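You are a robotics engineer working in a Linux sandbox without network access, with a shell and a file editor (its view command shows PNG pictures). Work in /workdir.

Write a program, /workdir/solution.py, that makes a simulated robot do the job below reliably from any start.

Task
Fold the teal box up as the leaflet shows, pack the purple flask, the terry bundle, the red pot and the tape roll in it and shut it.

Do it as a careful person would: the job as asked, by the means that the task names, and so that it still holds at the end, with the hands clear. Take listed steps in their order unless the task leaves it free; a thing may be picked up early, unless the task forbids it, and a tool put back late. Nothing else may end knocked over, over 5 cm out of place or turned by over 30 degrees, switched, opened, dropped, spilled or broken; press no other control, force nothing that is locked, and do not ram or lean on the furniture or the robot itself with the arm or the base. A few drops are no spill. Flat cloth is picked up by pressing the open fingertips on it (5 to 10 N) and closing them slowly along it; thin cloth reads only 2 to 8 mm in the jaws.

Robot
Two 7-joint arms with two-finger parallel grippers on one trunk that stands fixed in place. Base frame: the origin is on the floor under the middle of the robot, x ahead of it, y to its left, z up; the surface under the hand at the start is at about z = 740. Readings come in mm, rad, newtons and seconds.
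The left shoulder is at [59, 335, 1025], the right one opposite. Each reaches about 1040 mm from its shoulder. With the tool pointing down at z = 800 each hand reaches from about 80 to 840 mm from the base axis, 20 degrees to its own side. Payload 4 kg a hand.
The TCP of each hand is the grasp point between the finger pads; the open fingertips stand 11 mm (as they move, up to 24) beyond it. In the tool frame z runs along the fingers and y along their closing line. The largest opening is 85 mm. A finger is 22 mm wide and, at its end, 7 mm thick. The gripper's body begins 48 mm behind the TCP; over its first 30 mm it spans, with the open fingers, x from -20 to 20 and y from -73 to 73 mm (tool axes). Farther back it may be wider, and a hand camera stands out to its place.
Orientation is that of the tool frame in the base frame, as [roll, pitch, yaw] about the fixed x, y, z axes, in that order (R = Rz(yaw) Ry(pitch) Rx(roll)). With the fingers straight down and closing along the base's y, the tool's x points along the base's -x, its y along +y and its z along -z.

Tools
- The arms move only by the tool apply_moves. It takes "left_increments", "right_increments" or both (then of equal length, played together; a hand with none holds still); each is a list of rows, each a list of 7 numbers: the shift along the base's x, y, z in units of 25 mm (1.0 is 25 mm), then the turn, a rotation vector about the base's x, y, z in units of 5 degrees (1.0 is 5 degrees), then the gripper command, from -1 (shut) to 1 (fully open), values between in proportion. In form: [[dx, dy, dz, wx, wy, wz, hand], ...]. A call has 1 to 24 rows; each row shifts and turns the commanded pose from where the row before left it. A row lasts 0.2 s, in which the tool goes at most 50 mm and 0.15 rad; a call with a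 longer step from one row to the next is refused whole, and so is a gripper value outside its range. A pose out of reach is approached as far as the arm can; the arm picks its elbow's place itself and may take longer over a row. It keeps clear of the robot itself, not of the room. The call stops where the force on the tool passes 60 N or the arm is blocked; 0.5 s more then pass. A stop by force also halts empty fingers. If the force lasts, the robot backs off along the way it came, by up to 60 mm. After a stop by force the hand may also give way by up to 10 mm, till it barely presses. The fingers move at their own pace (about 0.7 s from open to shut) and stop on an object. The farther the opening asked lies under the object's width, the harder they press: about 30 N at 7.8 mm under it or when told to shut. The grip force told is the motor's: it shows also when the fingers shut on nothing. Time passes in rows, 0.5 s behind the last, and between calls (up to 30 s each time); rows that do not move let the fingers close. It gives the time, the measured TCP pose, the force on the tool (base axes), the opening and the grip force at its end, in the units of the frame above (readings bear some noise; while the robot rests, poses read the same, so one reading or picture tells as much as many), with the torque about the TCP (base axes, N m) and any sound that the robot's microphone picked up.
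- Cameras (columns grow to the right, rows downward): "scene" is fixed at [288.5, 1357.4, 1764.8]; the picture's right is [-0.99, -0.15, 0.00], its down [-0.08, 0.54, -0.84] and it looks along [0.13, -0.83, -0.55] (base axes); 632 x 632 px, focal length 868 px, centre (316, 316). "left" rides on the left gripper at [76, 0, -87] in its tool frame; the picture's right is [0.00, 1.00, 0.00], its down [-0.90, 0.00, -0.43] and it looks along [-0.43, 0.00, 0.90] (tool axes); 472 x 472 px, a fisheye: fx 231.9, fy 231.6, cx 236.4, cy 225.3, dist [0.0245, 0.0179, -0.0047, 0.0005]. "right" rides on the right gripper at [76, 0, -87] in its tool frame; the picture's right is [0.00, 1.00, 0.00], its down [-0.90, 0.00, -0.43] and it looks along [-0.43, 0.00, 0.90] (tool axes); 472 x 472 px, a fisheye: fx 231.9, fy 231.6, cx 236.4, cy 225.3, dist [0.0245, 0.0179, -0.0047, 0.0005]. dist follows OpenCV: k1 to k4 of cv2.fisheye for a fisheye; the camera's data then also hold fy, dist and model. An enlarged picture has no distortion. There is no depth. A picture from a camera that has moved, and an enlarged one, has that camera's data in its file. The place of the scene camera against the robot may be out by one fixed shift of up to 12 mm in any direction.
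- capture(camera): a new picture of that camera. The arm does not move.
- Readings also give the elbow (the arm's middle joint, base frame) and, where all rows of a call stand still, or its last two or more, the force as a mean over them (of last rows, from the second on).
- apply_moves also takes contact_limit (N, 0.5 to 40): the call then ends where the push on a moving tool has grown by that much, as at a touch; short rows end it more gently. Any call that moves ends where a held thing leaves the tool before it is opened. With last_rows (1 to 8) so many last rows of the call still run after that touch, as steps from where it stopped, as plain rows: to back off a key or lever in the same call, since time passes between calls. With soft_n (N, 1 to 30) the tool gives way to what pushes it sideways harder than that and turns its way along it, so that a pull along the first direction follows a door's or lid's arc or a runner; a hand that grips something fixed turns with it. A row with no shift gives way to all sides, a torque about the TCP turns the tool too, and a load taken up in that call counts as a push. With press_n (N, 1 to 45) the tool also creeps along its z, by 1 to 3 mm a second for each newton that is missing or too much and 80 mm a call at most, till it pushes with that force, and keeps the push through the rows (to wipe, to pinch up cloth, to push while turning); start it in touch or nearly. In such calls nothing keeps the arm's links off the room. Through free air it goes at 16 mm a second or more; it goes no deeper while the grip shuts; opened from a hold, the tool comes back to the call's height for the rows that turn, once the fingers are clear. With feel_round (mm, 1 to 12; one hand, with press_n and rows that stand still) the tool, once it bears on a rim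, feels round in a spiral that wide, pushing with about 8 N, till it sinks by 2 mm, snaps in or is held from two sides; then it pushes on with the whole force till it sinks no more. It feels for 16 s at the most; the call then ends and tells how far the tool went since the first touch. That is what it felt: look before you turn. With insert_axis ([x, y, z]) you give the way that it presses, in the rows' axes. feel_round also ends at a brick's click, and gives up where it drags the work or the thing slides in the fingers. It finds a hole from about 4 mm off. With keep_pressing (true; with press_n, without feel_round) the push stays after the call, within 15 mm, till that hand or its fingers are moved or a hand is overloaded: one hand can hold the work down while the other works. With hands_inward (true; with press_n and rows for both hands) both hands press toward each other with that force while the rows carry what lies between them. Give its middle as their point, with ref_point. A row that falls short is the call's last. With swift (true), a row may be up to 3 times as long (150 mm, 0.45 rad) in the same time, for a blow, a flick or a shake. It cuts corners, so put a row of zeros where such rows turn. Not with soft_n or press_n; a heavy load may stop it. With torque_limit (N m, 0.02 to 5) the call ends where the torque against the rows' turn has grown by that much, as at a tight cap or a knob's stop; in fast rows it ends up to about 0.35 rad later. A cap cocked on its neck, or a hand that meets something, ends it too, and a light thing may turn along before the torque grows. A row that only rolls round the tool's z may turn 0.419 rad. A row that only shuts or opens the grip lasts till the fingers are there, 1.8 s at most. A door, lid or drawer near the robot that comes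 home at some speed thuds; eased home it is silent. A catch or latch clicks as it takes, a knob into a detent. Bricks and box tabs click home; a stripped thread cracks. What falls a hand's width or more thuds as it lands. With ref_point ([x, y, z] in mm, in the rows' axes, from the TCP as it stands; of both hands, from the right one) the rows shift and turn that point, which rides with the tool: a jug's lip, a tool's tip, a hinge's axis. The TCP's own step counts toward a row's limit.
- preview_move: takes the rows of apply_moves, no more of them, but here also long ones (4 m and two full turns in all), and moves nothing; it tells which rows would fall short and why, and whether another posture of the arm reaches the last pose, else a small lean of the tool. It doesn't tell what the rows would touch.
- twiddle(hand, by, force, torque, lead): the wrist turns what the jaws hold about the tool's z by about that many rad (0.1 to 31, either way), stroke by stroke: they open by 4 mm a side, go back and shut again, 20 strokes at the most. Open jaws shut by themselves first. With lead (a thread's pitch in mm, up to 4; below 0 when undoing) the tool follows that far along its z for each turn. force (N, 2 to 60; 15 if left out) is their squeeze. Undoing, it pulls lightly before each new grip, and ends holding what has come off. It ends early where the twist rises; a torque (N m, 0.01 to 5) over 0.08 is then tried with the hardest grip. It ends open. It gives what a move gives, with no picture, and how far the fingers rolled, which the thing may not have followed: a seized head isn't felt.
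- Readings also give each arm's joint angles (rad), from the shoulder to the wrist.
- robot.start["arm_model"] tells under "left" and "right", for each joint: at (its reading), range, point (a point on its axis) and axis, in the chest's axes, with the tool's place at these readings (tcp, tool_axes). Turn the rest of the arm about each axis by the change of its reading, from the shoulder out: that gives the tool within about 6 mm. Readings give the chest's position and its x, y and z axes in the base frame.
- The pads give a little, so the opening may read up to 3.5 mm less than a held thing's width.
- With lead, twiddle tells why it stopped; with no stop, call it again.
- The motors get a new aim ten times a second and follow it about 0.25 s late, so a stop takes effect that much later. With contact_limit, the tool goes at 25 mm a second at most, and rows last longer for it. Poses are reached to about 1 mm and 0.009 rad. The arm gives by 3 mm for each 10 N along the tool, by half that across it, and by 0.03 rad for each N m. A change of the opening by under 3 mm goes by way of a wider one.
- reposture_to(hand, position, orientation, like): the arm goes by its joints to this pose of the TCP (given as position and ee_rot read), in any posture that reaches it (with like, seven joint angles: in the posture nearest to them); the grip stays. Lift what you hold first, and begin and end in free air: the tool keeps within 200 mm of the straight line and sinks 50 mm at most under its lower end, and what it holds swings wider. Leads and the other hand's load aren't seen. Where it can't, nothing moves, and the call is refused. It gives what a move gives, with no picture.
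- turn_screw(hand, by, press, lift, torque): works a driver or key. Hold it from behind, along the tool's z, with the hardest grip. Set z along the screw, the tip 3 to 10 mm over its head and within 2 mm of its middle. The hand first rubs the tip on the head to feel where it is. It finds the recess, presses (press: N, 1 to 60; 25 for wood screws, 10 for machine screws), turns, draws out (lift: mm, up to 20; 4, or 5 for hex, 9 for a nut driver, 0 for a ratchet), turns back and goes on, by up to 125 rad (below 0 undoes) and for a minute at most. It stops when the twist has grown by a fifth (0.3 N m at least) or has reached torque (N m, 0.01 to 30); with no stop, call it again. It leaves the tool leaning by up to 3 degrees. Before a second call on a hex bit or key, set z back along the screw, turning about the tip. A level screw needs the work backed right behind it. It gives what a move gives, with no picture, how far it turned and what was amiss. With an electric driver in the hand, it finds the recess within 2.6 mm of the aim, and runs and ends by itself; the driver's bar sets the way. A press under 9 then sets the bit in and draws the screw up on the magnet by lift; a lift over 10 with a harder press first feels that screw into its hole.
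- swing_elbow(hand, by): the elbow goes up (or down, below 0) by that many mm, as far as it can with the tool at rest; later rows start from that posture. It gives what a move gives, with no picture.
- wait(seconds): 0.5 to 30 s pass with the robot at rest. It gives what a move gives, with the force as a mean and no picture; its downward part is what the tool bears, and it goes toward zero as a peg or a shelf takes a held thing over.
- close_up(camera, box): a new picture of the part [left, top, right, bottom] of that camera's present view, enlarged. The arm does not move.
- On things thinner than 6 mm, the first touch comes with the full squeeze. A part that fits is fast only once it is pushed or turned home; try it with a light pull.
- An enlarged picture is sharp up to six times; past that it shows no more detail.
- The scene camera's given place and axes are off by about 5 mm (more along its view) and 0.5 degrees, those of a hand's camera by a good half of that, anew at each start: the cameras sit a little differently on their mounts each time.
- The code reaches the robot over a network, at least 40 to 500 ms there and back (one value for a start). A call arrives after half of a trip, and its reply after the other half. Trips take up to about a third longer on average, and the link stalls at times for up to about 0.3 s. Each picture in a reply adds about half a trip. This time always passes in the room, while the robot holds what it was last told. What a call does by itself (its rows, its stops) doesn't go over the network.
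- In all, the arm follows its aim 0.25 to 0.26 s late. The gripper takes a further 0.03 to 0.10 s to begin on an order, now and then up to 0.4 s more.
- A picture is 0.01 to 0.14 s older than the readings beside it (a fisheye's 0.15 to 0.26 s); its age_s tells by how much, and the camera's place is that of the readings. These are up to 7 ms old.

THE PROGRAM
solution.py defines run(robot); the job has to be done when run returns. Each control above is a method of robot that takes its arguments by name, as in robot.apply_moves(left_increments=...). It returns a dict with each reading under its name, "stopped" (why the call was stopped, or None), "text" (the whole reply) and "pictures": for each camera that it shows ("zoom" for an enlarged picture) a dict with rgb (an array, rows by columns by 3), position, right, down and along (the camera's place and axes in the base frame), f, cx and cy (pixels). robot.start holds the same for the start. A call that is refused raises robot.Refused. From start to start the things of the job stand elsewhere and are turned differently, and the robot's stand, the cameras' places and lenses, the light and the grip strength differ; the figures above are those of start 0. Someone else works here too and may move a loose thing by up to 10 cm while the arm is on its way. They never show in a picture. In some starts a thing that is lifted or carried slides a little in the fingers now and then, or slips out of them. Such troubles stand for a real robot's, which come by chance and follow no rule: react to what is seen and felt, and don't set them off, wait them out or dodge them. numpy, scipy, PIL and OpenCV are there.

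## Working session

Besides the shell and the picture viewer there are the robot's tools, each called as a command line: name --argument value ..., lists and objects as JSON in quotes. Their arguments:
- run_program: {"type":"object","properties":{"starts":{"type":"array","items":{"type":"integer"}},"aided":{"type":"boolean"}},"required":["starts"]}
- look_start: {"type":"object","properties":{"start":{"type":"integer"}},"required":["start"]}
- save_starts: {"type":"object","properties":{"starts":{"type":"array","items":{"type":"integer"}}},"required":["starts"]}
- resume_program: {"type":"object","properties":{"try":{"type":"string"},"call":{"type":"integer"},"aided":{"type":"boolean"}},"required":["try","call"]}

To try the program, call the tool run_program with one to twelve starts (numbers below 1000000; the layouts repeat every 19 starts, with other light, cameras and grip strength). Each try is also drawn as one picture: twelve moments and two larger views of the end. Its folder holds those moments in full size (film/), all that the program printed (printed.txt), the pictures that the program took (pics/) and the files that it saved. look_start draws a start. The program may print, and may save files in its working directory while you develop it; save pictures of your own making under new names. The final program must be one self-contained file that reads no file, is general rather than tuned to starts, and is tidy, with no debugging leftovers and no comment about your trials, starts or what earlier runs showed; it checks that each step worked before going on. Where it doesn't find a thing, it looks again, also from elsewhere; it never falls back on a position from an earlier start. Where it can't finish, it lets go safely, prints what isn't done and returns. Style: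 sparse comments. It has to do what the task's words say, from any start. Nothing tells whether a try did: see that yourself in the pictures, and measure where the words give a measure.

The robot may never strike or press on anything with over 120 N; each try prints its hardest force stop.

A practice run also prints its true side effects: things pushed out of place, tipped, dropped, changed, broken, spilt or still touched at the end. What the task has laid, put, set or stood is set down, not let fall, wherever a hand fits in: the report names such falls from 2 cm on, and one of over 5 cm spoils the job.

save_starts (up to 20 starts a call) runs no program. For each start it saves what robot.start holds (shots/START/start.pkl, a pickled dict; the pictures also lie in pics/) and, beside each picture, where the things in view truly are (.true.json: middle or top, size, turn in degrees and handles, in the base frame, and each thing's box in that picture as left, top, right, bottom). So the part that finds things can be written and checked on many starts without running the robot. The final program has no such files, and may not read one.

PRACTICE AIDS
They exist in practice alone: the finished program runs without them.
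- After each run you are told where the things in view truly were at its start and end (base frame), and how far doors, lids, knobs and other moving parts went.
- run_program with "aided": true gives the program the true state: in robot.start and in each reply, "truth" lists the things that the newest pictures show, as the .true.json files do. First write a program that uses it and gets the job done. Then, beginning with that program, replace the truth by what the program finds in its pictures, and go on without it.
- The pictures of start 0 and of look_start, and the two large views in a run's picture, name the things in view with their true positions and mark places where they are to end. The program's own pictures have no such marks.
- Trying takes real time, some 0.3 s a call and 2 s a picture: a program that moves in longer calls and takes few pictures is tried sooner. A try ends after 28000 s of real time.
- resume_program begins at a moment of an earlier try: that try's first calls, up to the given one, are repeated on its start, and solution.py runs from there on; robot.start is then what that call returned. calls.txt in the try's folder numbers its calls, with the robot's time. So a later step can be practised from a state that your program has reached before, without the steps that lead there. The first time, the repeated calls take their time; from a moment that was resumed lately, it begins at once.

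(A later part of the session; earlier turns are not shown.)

run_program --starts '[303,306,314,308,310,315]' --aided true

```text
start 303: the program ran to its end; ended at 1200 s after 546 calls; force stops 0; side effects: none; picture: runs/070_start303/film.png
truly, at the start (base frame, mm): teal box middle [533.0, -150.0, 741.0], turned -179.0 degrees; purple flask middle [364.0, 53.0, 753.0], turned 164.0 degrees; teal box inside top [533.0, -152.0, 743.0], turned -179.0 degrees; terry bundle middle [497.0, 179.0, 754.0], turned 96.0 degrees; red pot middle [682.0, 116.0, 752.0], turned 55.0 degrees; tape roll middle [600.0, 145.0, 749.0], turned 68.0 degrees; teal box back wall middle [536.0, -265.0, 741.0], turned to -0.0 degrees (shut 90.0, open 0.0); teal box right back ear middle [427.0, -267.0, 741.0], turned to 0.0 degrees (shut 90.0, open 0.0); teal box right side middle [424.0, -153.0, 741.0], turned to 0.0 degrees (shut 90.0, open 0.0); teal box right lid wing middle [440.0, -380.0, 741.0], turned to 0.0 degrees (shut 90.0, open 0.0); teal box lid middle [539.0, -375.0, 741.0], turned to 0.0 degrees (shut 90.0, open 0.0); teal box inner wall middle [529.0, 22.0, 741.0], turned to -0.0 degrees (shut 90.0, open 0.0); teal box left back ear middle [646.0, -262.0, 741.0], turned to 0.0 degrees (shut 90.0, open 0.0); teal box wall top middle [530.0, -7.0, 741.0], turned to -0.0 degrees (shut 90.0, open 0.0); teal box left side middle [643.0, -148.0, 741.0], turned to 0.0 degrees (shut 90.0, open 0.0); teal box left lid wing middle [638.0, -375.0, 741.0], turned to 0.0 degrees (shut 90.0, open 0.0)
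truly, at the end (base frame, mm): teal box wall top middle [429.0, -43.0, 793.0], turned to 89.9 degrees (shut 90.0, open 0.0); teal box front wall middle [429.0, -39.0, 767.0], turned to 89.5 degrees (shut 90.0, open 0.0); teal box inner wall middle [428.0, -46.0, 767.0], turned to 90.6 degrees (shut 90.0, open 0.0); teal box lid flap middle [428.0, -50.0, 768.0], turned to 86.9 degrees (shut 90.0, open 0.0); teal box lid middle [416.0, -133.0, 791.0], turned to 91.8 degrees (shut 90.0, open 0.0); teal box right lid wing middle [337.0, -120.0, 771.0], turned to 87.9 degrees (shut 90.0, open 0.0); teal box right side middle [334.0, -117.0, 767.0], turned to 89.4 degrees (shut 90.0, open 0.0); teal box left lid wing middle [496.0, -141.0, 771.0], turned to 87.9 degrees (shut 90.0, open 0.0); teal box left side middle [501.0, -139.0, 767.0], turned to 89.4 degrees (shut 90.0, open 0.0); teal box back wall middle [405.0, -216.0, 767.0], turned to 89.4 degrees (shut 90.0, open 0.0)
truly, parts that move: teal box back wall turns from 90 (shut) to 0 (open) degrees: -0 at the start, -0.6 to 90.5 on the way, 89.4 at the end; teal box right back ear turns from 90 (shut) to 0 (open) degrees: 0 at the start, -23.6 to 166 on the way, 89.6 at the end; teal box right side turns from 90 (shut) to 0 (open) degrees: 0 at the start, 0 to 144.7 on the way, 89.4 at the end; teal box right lid wing turns from 90 (shut) to 0 (open) degrees: 0 at the start, 0 to 143.2 on the way, 87.9 at the end; teal box lid turns from 90 (shut) to 0 (open) degrees: 0 at the start, -2.7 to 91.8 on the way, 91.8 at the end; teal box inner wall turns from 90 (shut) to 0 (open) degrees: -0 at the start, -1.4 to 109.5 on the way, 90.6 at the end; teal box left back ear turns from 90 (shut) to 0 (open) degrees: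 0 at the start, -20.8 to 164.5 on the way, 89.6 at the end; teal box wall top turns from 90 (shut) to 0 (open) degrees: -0 at the start, -1.6 to 97.6 on the way, 89.9 at the end
  TROUBLE front wall INJ raise_front:1094 @ 160
  TROUBLE raise the back wall INJ carry_lid:1217 @ 240
   size pur [-159 83 13] tilt 0 est pitch 0 err [7 -2 2] yaw 0 gap 12
   aside purple flask @ 262
  TROUBLE raise the back wall the purple flask is not between the fingers @ 266 [1228, 1196, 985]
  TROUBLE near wing INJ take_tray:1196 make_room:987 @ 301
  TROUBLE far wing INJ take_tray:1196 make_room:987 @ 338
  TROUBLE flap INJ let_lid_go:1224 @ 378
   size pur [-37 252 13] tilt 0 est pitch 0 err [6 -1 2] yaw 0 gap 12
  TROUBLE pack the terry bundle INJ put_in:1443 check_packed:1420 @ 444
  TROUBLE pack the tape roll INJ put_in:1435 lift:1378 @ 477
   in pur[-35 24 16] ter[34 -41 17] red[-23 -58 15] tap[27 42 12]
  TROUBLE shut the lid INJ hold:897 @ 528
end 546 1198.9

start 306: the program ran to its end; ended at 814 s after 415 calls; force stops 0; side effects: none; picture: runs/070_start306/film.png
truly, at the start (base frame, mm): teal box middle [505.0, -83.0, 741.0], turned -179.0 degrees; purple flask middle [478.0, 158.0, 753.0], turned -169.0 degrees; teal box inside top [505.0, -85.0, 743.0], turned -179.0 degrees; terry bundle middle [628.0, 271.0, 754.0], turned 25.0 degrees; red pot middle [348.0, 116.0, 752.0], turned -64.0 degrees; tape roll middle [466.0, 253.0, 749.0], turned 114.0 degrees; teal box back wall middle [508.0, -198.0, 741.0], turned to -0.0 degrees (shut 90.0, open 0.0); teal box left side middle [614.0, -80.0, 741.0], turned to 0.0 degrees (shut 90.0, open 0.0); teal box left back ear middle [617.0, -195.0, 741.0], turned to 0.0 degrees (shut 90.0,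 open 0.0); teal box right side middle [395.0, -86.0, 741.0], turned to 0.0 degrees (shut 90.0, open 0.0); teal box front wall middle [502.0, 32.0, 741.0], turned to -0.0 degrees (shut 90.0, open 0.0); teal box right back ear middle [398.0, -200.0, 741.0], turned to 0.0 degrees (shut 90.0, open 0.0); teal box left front ear middle [611.0, 35.0, 741.0], turned to -0.0 degrees (shut 90.0, open 0.0); teal box wall top middle [501.0, 61.0, 741.0], turned to -0.0 degrees (shut 90.0, open 0.0); teal box lid middle [510.0, -307.0, 741.0], turned to 0.0 degrees (shut 90.0, open 0.0); leaflet middle [811.0, -148.0, 873.0], turned -108.0 degrees
truly, at the end (base frame, mm): teal box wall top middle [454.0, -21.0, 792.0], turned to 90.6 degrees (shut 90.0, open 0.0); teal box front wall middle [454.0, -18.0, 767.0], turned to 89.5 degrees (shut 90.0, open 0.0); teal box inner wall middle [453.0, -24.0, 767.0], turned to 89.9 degrees (shut 90.0, open 0.0); teal box lid flap middle [453.0, -29.0, 767.0], turned to 85.5 degrees (shut 90.0, open 0.0); teal box lid middle [441.0, -113.0, 790.0], turned to 93.0 degrees (shut 90.0, open 0.0); teal box right lid wing middle [362.0, -99.0, 770.0], turned to 87.9 degrees (shut 90.0, open 0.0); teal box right side middle [359.0, -95.0, 767.0], turned to 89.5 degrees (shut 90.0, open 0.0); teal box left lid wing middle [521.0, -121.0, 770.0], turned to 87.9 degrees (shut 90.0, open 0.0); teal box left side middle [526.0, -118.0, 767.0], turned to 89.4 degrees (shut 90.0, open 0.0); teal box back wall middle [430.0, -195.0, 767.0], turned to 88.5 degrees (shut 90.0, open 0.0)
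truly, parts that move: teal box back wall turns from 90 (shut) to 0 (open) degrees: -0 at the start, -0.2 to 90.5 on the way, 88.5 at the end; teal box left side turns from 90 (shut) to 0 (open) degrees: 0 at the start, 0 to 143.4 on the way, 89.4 at the end; teal box left back ear turns from 90 (shut) to 0 (open) degrees: 0 at the start, -20.2 to 164.7 on the way, 89.5 at the end; teal box right side turns from 90 (shut) to 0 (open) degrees: 0 at the start, 0 to 148.6 on the way, 89.5 at the end; teal box front wall turns from 90 (shut) to 0 (open) degrees: -0 at the start, -0 to 90.2 on the way, 89.5 at the end; teal box right back ear turns from 90 (shut) to 0 (open) degrees: 0 at the start, -35.8 to 164.5 on the way, 89.5 at the end; teal box left front ear turns from 90 (shut) to 0 (open) degrees: -0 at the start, -20.2 to 165.1 on the way, 89.6 at the end; teal box wall top turns from 90 (shut) to 0 (open) degrees: -0 at the start, -0.1 to 97.6 on the way, 90.6 at the end
  TROUBLE front wall INJ review:856 stand_by:933 @ 165
  TROUBLE far wing INJ take_tray:1196 make_room:987 @ 212
  TROUBLE flap INJ  @ 259
  TROUBLE pack the purple flask the purple flask is not between the fingers @ 289 [1459, 1435, 1376]
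   size pur [-99 283 13] tilt 0 est pitch 0 err [8 2 2] yaw 1 gap 12
   in pur[-33 25 16] ter[34 -43 17] red[-24 -58 15] tap[28 39 12]
  TROUBLE shut the lid INJ hold:897 @ 397
end 415 814.1

start 314: the program ran to its end; ended at 986 s after 454 calls; force stops 0; side effects: none; picture: runs/070_start314/film.png
truly, at the start (base frame, mm): teal box middle [485.0, 11.0, 741.0], turned 159.0 degrees; purple flask middle [352.0, 357.0, 753.0], turned -148.0 degrees; teal box inside top [484.0, 10.0, 743.0], turned 159.0 degrees; terry bundle middle [356.0, 232.0, 754.0], turned 54.0 degrees; red pot middle [442.0, 289.0, 752.0], turned 76.0 degrees; tape roll middle [593.0, 379.0, 749.0], turned 27.0 degrees; teal box right side middle [383.0, 51.0, 741.0], turned to 0.0 degrees (shut 90.0, open 0.0); teal box right back ear middle [342.0, -56.0, 741.0], turned to 0.0 degrees (shut 90.0, open 0.0); teal box back wall middle [444.0, -96.0, 741.0], turned to -0.0 degrees (shut 90.0, open 0.0); teal box right front ear middle [424.0, 158.0, 741.0], turned to -0.0 degrees (shut 90.0, open 0.0); teal box front wall middle [526.0, 119.0, 741.0], turned to -0.0 degrees (shut 90.0, open 0.0); teal box right lid wing middle [311.0, -166.0, 741.0], turned to 0.0 degrees (shut 90.0, open 0.0); teal box wall top middle [536.0, 146.0, 741.0], turned to -0.0 degrees (shut 90.0, open 0.0); teal box lid middle [405.0, -198.0, 741.0], turned to 0.0 degrees (shut 90.0, open 0.0); teal box left side middle [587.0, -28.0, 741.0], turned to 0.0 degrees (shut 90.0, open 0.0); teal box left back ear middle [547.0, -134.0, 741.0], turned to 0.0 degrees (shut 90.0, open 0.0)
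truly, at the end (base frame, mm): teal box wall top middle [395.0, -24.0, 793.0], turned to 88.1 degrees (shut 90.0, open 0.0); teal box front wall middle [395.0, -21.0, 767.0], turned to 89.5 degrees (shut 90.0, open 0.0); teal box inner wall middle [394.0, -28.0, 768.0], turned to 92.4 degrees (shut 90.0, open 0.0); teal box lid flap middle [394.0, -31.0, 768.0], turned to 86.2 degrees (shut 90.0, open 0.0); teal box lid middle [388.0, -116.0, 791.0], turned to 92.4 degrees (shut 90.0, open 0.0); teal box right lid wing middle [308.0, -107.0, 771.0], turned to 87.9 degrees (shut 90.0, open 0.0); teal box right side middle [304.0, -104.0, 767.0], turned to 89.4 degrees (shut 90.0, open 0.0); teal box left lid wing middle [468.0, -119.0, 771.0], turned to 87.9 degrees (shut 90.0, open 0.0); teal box left side middle [472.0, -116.0, 767.0], turned to 89.4 degrees (shut 90.0, open 0.0); teal box back wall middle [381.0, -199.0, 767.0], turned to 88.9 degrees (shut 90.0, open 0.0)
truly, parts that move: teal box right side turns from 90 (shut) to 0 (open) degrees: 0 at the start, 0 to 140.9 on the way, 89.4 at the end; teal box right back ear turns from 90 (shut) to 0 (open) degrees: 0 at the start, -13.1 to 166.4 on the way, 89.6 at the end; teal box back wall turns from 90 (shut) to 0 (open) degrees: -0 at the start, -0.4 to 90.5 on the way, 88.9 at the end; teal box right front ear turns from 90 (shut) to 0 (open) degrees: -0 at the start, -13.1 to 165.8 on the way, 89.6 at the end; teal box front wall turns from 90 (shut) to 0 (open) degrees: -0 at the start, -0 to 90.7 on the way, 89.5 at the end; teal box right lid wing turns from 90 (shut) to 0 (open) degrees: 0 at the start, 0 to 143.8 on the way, 87.9 at the end; teal box wall top turns from 90 (shut) to 0 (open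) degrees: -0 at the start, -0 to 98 on the way, 88.1 at the end; teal box lid turns from 90 (shut) to 0 (open) degrees: 0 at the start, -3.1 to 92.4 on the way, 92.4 at the end
  TROUBLE front ears INJ fold_ear:1061 @ 98
  TROUBLE front wall INJ latch_front:1155 press_tabs:1139 @ 175
  TROUBLE raise the back wall INJ pinch_lid:1214 carry_lid:1217 @ 201
  TROUBLE near wing INJ take_tray:1196 make_room:987 @ 237
  TROUBLE flap INJ pinch_lid:1213 @ 313
   in pur[-38 27 16] ter[34 -40 17] red[-26 -57 15] tap[27 42 12]
  TROUBLE shut the lid INJ hold:898 @ 436
end 454 985.1

start 308: the program ran to its end; ended at 1063 s after 490 calls; force stops 0; side effects: none; picture: runs/070_start308/film.png
truly, at the start (base frame, mm): teal box middle [534.0, -121.0, 741.0], turned 180.0 degrees; purple flask middle [366.0, 135.0, 753.0], turned 46.0 degrees; teal box inside top [534.0, -122.0, 743.0], turned 180.0 degrees; terry bundle middle [474.0, 153.0, 754.0], turned 172.0 degrees; red pot middle [519.0, 247.0, 752.0], turned -52.0 degrees; tape roll middle [415.0, 252.0, 749.0], turned 116.0 degrees; teal box right side middle [425.0, -120.0, 741.0], turned to 0.0 degrees (shut 90.0, open 0.0); teal box right front ear middle [426.0, -5.0, 741.0], turned to -0.0 degrees (shut 90.0, open 0.0); teal box front wall middle [535.0, -6.0, 741.0], turned to -0.0 degrees (shut 90.0, open 0.0); teal box wall top middle [536.0, 23.0, 741.0], turned to -0.0 degrees (shut 90.0, open 0.0); teal box right back ear middle [424.0, -234.0, 741.0], turned to 0.0 degrees (shut 90.0, open 0.0); teal box inner wall middle [536.0, 51.0, 741.0], turned to -0.0 degrees (shut 90.0, open 0.0); teal box back wall middle [534.0, -235.0, 741.0], turned to -0.0 degrees (shut 90.0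, open 0.0); teal box left side middle [644.0, -122.0, 741.0], turned to 0.0 degrees (shut 90.0, open 0.0); teal box left front ear middle [645.0, -7.0, 741.0], turned to -0.0 degrees (shut 90.0, open 0.0); teal box left back ear middle [643.0, -236.0, 741.0], turned to 0.0 degrees (shut 90.0, open 0.0)
truly, at the end (base frame, mm): teal box middle [398.0, 22.0, 741.0], turned 176.0 degrees; purple flask middle [362.0, 42.0, 756.0], turned 92.0 degrees; teal box inside top [398.0, 20.0, 743.0], turned 176.0 degrees; terry bundle middle [429.0, -22.0, 757.0], turned -94.0 degrees; red pot middle [370.0, -37.0, 755.0], turned 7.0 degrees; tape roll middle [427.0, 59.0, 752.0], turned 176.0 degrees; teal box right lid wing middle [301.0, -118.0, 864.0], turned to 71.3 degrees (shut 90.0, open 0.0); teal box lid flap middle [384.0, -160.0, 942.0], turned to 77.0 degrees (shut 90.0, open 0.0); teal box right side middle [314.0, 28.0, 767.0], turned to 88.6 degrees (shut 90.0, open 0.0); teal box lid middle [386.0, -140.0, 853.0], turned to 19.8 degrees (shut 90.0, open 0.0); teal box right back ear middle [336.0, -59.0, 768.0], turned to 91.9 degrees (shut 90.0, open 0.0); teal box wall top middle [405.0, 107.0, 793.0], turned to 80.7 degrees (shut 90.0, open 0.0); teal box left lid wing middle [468.0, -130.0, 865.0], turned to 85.3 degrees (shut 90.0, open 0.0); teal box right front ear middle [349.0, 111.0, 768.0], turned to 89.9 degrees (shut 90.0, open 0.0); teal box back wall middle [390.0, -86.0, 760.0], turned to 44.6 degrees (shut 90.0, open 0.0); teal box inner wall middle [404.0, 103.0, 768.0], turned to 98.4 degrees (shut 90.0, open 0.0)
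truly, parts that move: teal box right side turns from 90 (shut) to 0 (open) degrees: 0 at the start, 0 to 145.2 on the way, 88.6 at the end; teal box right front ear turns from 90 (shut) to 0 (open) degrees: -0 at the start, -25.2 to 163.7 on the way, 89.9 at the end; teal box front wall turns from 90 (shut) to 0 (open) degrees: -0 at the start, -0 to 90.6 on the way, 89.5 at the end; teal box wall top turns from 90 (shut) to 0 (open) degrees: -0 at the start, -1.1 to 97.6 on the way, 80.7 at the end; teal box right back ear turns from 90 (shut) to 0 (open) degrees: 0 at the start, -25.1 to 161.8 on the way, 91.9 at the end; teal box inner wall turns from 90 (shut) to 0 (open) degrees: -0 at the start, -1.1 to 109.7 on the way, 98.4 at the end; teal box back wall turns from 90 (shut) to 0 (open) degrees: -0 at the start, -0.3 to 90.7 on the way, 44.6 at the end; teal box left side turns from 90 (shut) to 0 (open) degrees: 0 at the start, 0 to 143 on the way, 88.8 at the end
  TROUBLE near side INJ push_over:1026 @ 28
  TROUBLE far side INJ side_stands:1029 stand_by:929 @ 64
  TROUBLE front ears INJ  @ 120
  TROUBLE front wall INJ latch_front:1148 roll_front:1118 @ 178
  TROUBLE near wing INJ carry_lid:1217 @ 242
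  TROUBLE far wing INJ take_tray:1196 make_room:987 @ 267
  TROUBLE flap INJ pinch_lid:1213 @ 311
  TROUBLE pack the tape roll INJ put_in:1435 lift:1374 @ 401
   size tap [7 367 9] tilt 0 est pitch 0 err [1 -1 2]  gap 12
   in pur[-36 25 16] ter[35 -39 17] red[-23 -57 15] tap[27 41 12]
  TROUBLE shut the lid INJ hold:898 @ 460
  TROUBLE shut the lid the box is not in plain view @ 468 [1494, 1511, 1598]
  TROUBLE shut the lid the box is not in plain view @ 475 [1494, 1511, 1598]
  TROUBLE shut the lid the box is not in plain view @ 482 [1494, 1511, 1598]
  TROUBLE shut the lid the box is not in plain view @ 489 [1494, 1511, 1598]
end 490 1063.2

start 310: the program ran to its end; ended at 989 s after 498 calls; force stops 0; side effects: none; picture: runs/070_start310/film.png
truly, at the start (base frame, mm): teal box middle [456.0, -262.0, 741.0], turned 156.0 degrees; purple flask middle [466.0, 246.0, 753.0], turned 8.0 degrees; teal box inside top [455.0, -264.0, 743.0], turned 156.0 degrees; terry bundle middle [593.0, 171.0, 754.0], turned -80.0 degrees; red pot middle [435.0, -18.0, 752.0], turned 98.0 degrees; tape roll middle [503.0, 140.0, 749.0], turned -55.0 degrees; teal box front wall middle [502.0, -157.0, 741.0], turned to -0.0 degrees (shut 90.0, open 0.0); leaflet middle [724.0, -211.0, 873.0], turned -101.0 degrees; teal box wall top middle [514.0, -131.0, 741.0], turned to -0.0 degrees (shut 90.0, open 0.0); teal box left front ear middle [602.0, -202.0, 741.0], turned to -0.0 degrees (shut 90.0, open 0.0); teal box inner wall middle [525.0, -105.0, 741.0], turned to 0.0 degrees (shut 90.0, open 0.0); teal box left side middle [556.0, -307.0, 741.0], turned to 0.0 degrees (shut 90.0, open 0.0); teal box right front ear middle [402.0, -113.0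, 741.0], turned to -0.0 degrees (shut 90.0, open 0.0); teal box right side middle [355.0, -218.0, 741.0], turned to 0.0 degrees (shut 90.0, open 0.0); teal box back wall middle [409.0, -367.0, 741.0], turned to -0.0 degrees (shut 90.0, open 0.0); teal box left back ear middle [509.0, -411.0, 741.0], turned to 0.0 degrees (shut 90.0, open 0.0)
truly, at the end (base frame, mm): teal box middle [386.0, -111.0, 741.0], turned 176.0 degrees; teal box wall top middle [391.0, -25.0, 793.0], turned to 87.9 degrees (shut 90.0, open 0.0); teal box front wall middle [392.0, -22.0, 767.0], turned to 89.5 degrees (shut 90.0, open 0.0); teal box inner wall middle [391.0, -28.0, 768.0], turned to 92.6 degrees (shut 90.0, open 0.0); teal box lid flap middle [391.0, -33.0, 767.0], turned to 84.5 degrees (shut 90.0, open 0.0); teal box lid middle [386.0, -118.0, 790.0], turned to 93.8 degrees (shut 90.0, open 0.0); teal box right lid wing middle [306.0, -110.0, 770.0], turned to 87.9 degrees (shut 90.0, open 0.0); teal box right side middle [302.0, -105.0, 767.0], turned to 89.5 degrees (shut 90.0, open 0.0); teal box left lid wing middle [466.0, -120.0, 770.0], turned to 88.1 degrees (shut 90.0, open 0.0); teal box left side middle [469.0, -116.0, 767.0], turned to 90.9 degrees (shut 90.0, open 0.0); teal box back wall middle [380.0, -201.0, 767.0], turned to 87.6 degrees (shut 90.0, open 0.0); leaflet middle [724.0, -211.0, 873.0], turned -101.0 degrees
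truly, parts that move: teal box front wall turns from 90 (shut) to 0 (open) degrees: -0 at the start, -0 to 90.9 on the way, 89.5 at the end; teal box wall top turns from 90 (shut) to 0 (open) degrees: -0 at the start, -0.1 to 97.7 on the way, 87.9 at the end; teal box left front ear turns from 90 (shut) to 0 (open) degrees: -0 at the start, -23.9 to 164.9 on the way, 89.6 at the end; teal box inner wall turns from 90 (shut) to 0 (open) degrees: 0 at the start, -1.6 to 110 on the way, 92.6 at the end; teal box left side turns from 90 (shut) to 0 (open) degrees: 0 at the start, 0 to 144.7 on the way, 90.9 at the end; teal box right front ear turns from 90 (shut) to 0 (open) degrees: -0 at the start, -31.2 to 165.6 on the way, 89.6 at the end; teal box right side turns from 90 (shut) to 0 (open) degrees: 0 at the start, 0 to 147.5 on the way, 89.5 at the end; teal box back wall turns from 90 (shut) to 0 (open) degrees: -0 at the start, -0.3 to 90.5 on the way, 87.6 at the end
   size red [-119 215 12] tilt 0 est pitch 0 err [1 -0 2]  gap 12
   aside red pot @ 20
  TROUBLE near side INJ make_room:987 drag:966 @ 35
  TROUBLE far side INJ push_over:1026 @ 87
  TROUBLE back ears INJ fold_ear:1061 @ 105
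  TROUBLE front wall INJ latch_front:1155 press_tabs:1137 @ 204
  TROUBLE raise the back wall INJ take_tray:1196 make_room:987 @ 243
  TROUBLE far wing INJ take_tray:1196 make_room:987 @ 289
  TROUBLE flap INJ carry_lid:1217 @ 336
  TROUBLE pack the red pot INJ put_in:1441 set_down:1382 @ 402
   in pur[-34 22 16] ter[38 -40 17] red[-21 -59 15] tap[27 39 12]
  TROUBLE shut the lid INJ tuck_flap:1482 @ 464
end 498 988.8

start 315: the program ran to its end; ended at 572 s after 292 calls; force stops 0; side effects: none; picture: runs/070_start315/film.png
truly, at the start (base frame, mm): teal box middle [541.0, -89.0, 741.0], turned 161.0 degrees; purple flask middle [488.0, 136.0, 753.0], turned 100.0 degrees; teal box inside top [540.0, -90.0, 743.0], turned 161.0 degrees; terry bundle middle [354.0, 205.0, 754.0], turned -90.0 degrees; red pot middle [579.0, 208.0, 752.0], turned -47.0 degrees; tape roll middle [672.0, 198.0, 749.0], turned -126.0 degrees; teal box right side middle [437.0, -53.0, 741.0], turned to 0.0 degrees (shut 90.0, open 0.0); teal box right back ear middle [401.0, -162.0, 741.0], turned to 0.0 degrees (shut 90.0, open 0.0); teal box back wall middle [504.0, -197.0, 741.0], turned to -0.0 degrees (shut 90.0, open 0.0); teal box right front ear middle [474.0, 55.0, 741.0], turned to -0.0 degrees (shut 90.0, open 0.0); teal box front wall middle [578.0, 20.0, 741.0], turned to -0.0 degrees (shut 90.0, open 0.0); teal box inner wall middle [597.0, 74.0, 741.0], turned to -0.0 degrees (shut 90.0, open 0.0); teal box wall top middle [587.0, 47.0, 741.0], turned to -0.0 degrees (shut 90.0, open 0.0); teal box right lid wing middle [374.0, -272.0, 741.0], turned to 0.0 degrees (shut 90.0, open 0.0); teal box left side middle [645.0, -124.0, 741.0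], turned to 0.0 degrees (shut 90.0, open 0.0); teal box lid middle [469.0, -301.0, 741.0], turned to 0.0 degrees (shut 90.0, open 0.0)
truly, at the end (base frame, mm): teal box middle [483.0, -52.0, 741.0], turned 174.0 degrees; purple flask middle [481.0, 138.0, 753.0], turned 86.0 degrees; teal box inside top [483.0, -53.0, 743.0], turned 174.0 degrees; terry bundle middle [354.0, 205.0, 754.0], turned -90.0 degrees; red pot middle [579.0, 208.0, 752.0], turned -47.0 degrees; tape roll middle [672.0, 198.0, 749.0], turned -126.0 degrees; teal box left back ear middle [529.0, -145.0, 767.0], turned to 86.6 degrees (shut 90.0, open 0.0); teal box right back ear middle [418.0, -133.0, 767.0], turned to 85.8 degrees (shut 90.0, open 0.0); teal box left side middle [567.0, -61.0, 767.0], turned to 89.1 degrees (shut 90.0, open 0.0); teal box wall top middle [493.0, 34.0, 793.0], turned to 84.7 degrees (shut 90.0, open 0.0); teal box right side middle [400.0, -43.0, 767.0], turned to 89.1 degrees (shut 90.0, open 0.0); teal box back wall middle [471.0, -163.0, 754.0], turned to 29.0 degrees (shut 90.0, open 0.0); teal box inner wall middle [492.0, 30.0, 768.0], turned to 94.5 degrees (shut 90.0, open 0.0); teal box front wall middle [493.0, 37.0, 767.0], turned to 89.5 degrees (shut 90.0, open 0.0); teal box right front ear middle [438.0, 40.0, 767.0], turned to 89.6 degrees (shut 90.0, open 0.0); teal box lid middle [461.0, -259.0, 805.0], turned to -1.2 degrees (shut 90.0, open 0.0)
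truly, parts that move: teal box right side turns from 90 (shut) to 0 (open) degrees: 0 at the start, 0 to 144.7 on the way, 89.1 at the end; teal box right back ear turns from 90 (shut) to 0 (open) degrees: 0 at the start, -23.8 to 162.6 on the way, 85.8 at the end; teal box back wall turns from 90 (shut) to 0 (open) degrees: -0 at the start, -0.2 to 29 on the way, 29 at the end; teal box right front ear turns from 90 (shut) to 0 (open) degrees: -0 at the start, -23.8 to 164 on the way, 89.6 at the end; teal box front wall turns from 90 (shut) to 0 (open) degrees: -0 at the start, -0 to 90.6 on the way, 89.5 at the end; teal box inner wall turns from 90 (shut) to 0 (open) degrees: -0 at the start, -0 to 110.3 on the way, 94.5 at the end; teal box wall top turns from 90 (shut) to 0 (open) degrees: -0 at the start, -0.3 to 97.9 on the way, 84.7 at the end; teal box right lid wing turns from 90 (shut) to 0 (open) degrees: 0 at the start, 0 to 0.1 on the way, 0.1 at the end
  TROUBLE far side INJ <genexpr>:1046 lift_edge:999 @ 56
  TROUBLE front ears INJ fold_ear:1060 @ 135
  TROUBLE front wall INJ latch_front:1153 squeeze_front:1124 @ 195
  TROUBLE raise the back wall INJ carry_lid:1217 @ 246
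  TROUBLE raise the back wall the front wall is not between the fingers @ 260 [1228, 1199, 1189]
  TROUBLE raise the back wall the front wall is not between the fingers @ 270 [1228, 1199, 1189]
  TROUBLE raise the back wall the front wall is not between the fingers @ 280 [1228, 1199, 1189]
  TROUBLE raise the back wall the front wall is not between the fingers @ 290 [1228, 1199, 1189]
end 292 571.9
```

```bash
cd /workdir && ls && wc -l src/*.py && awk 'length>120' src/*.py | head && cp -r src src_v7 && cat fin.py
```

```text
__pycache__
dev
ed.py
fin.py
fitc.py
flat.pkl
geo.py
inside.py
kin.py
last.sh
lg.py
mk.py
mk.sh
mont.py
pics
rect.py
replay.py
rj.py
rq.py
runs
shots
solution.py
src
src_v1
src_v2
src_v3
src_v4
src_v5
src_v6
start0
strip.py
t10.py
t11.py
t12.py
t13.py
t14.py
t15.py
t16.py
t2.py
t20.py
t21.py
t22.py
t3.py
t4.py
t5.py
t6.py
t7.py
t8.py
t9.py
t_flat.py
  117 src/a_geo.py
  196 src/b_see.py
  113 src/c_room.py
  180 src/d_arms.py
  155 src/e_plan.py
  785 src/f_job.py
   29 src/g_run.py
 1575 total
import glob,re,py_compile
parts=[open(f).read().strip('\n') for f in sorted(glob.glob('/workdir/src/[a-g]_*.py'))]
s='\n\n\n'.join(parts)+'\n'
s=re.sub(r'\n{4,}','\n\n\n',s)
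open('/workdir/solution.py','w').write(s); py_compile.compile('/workdir/solution.py',doraise=True); print(len(s.split('\n')),'lines')
```

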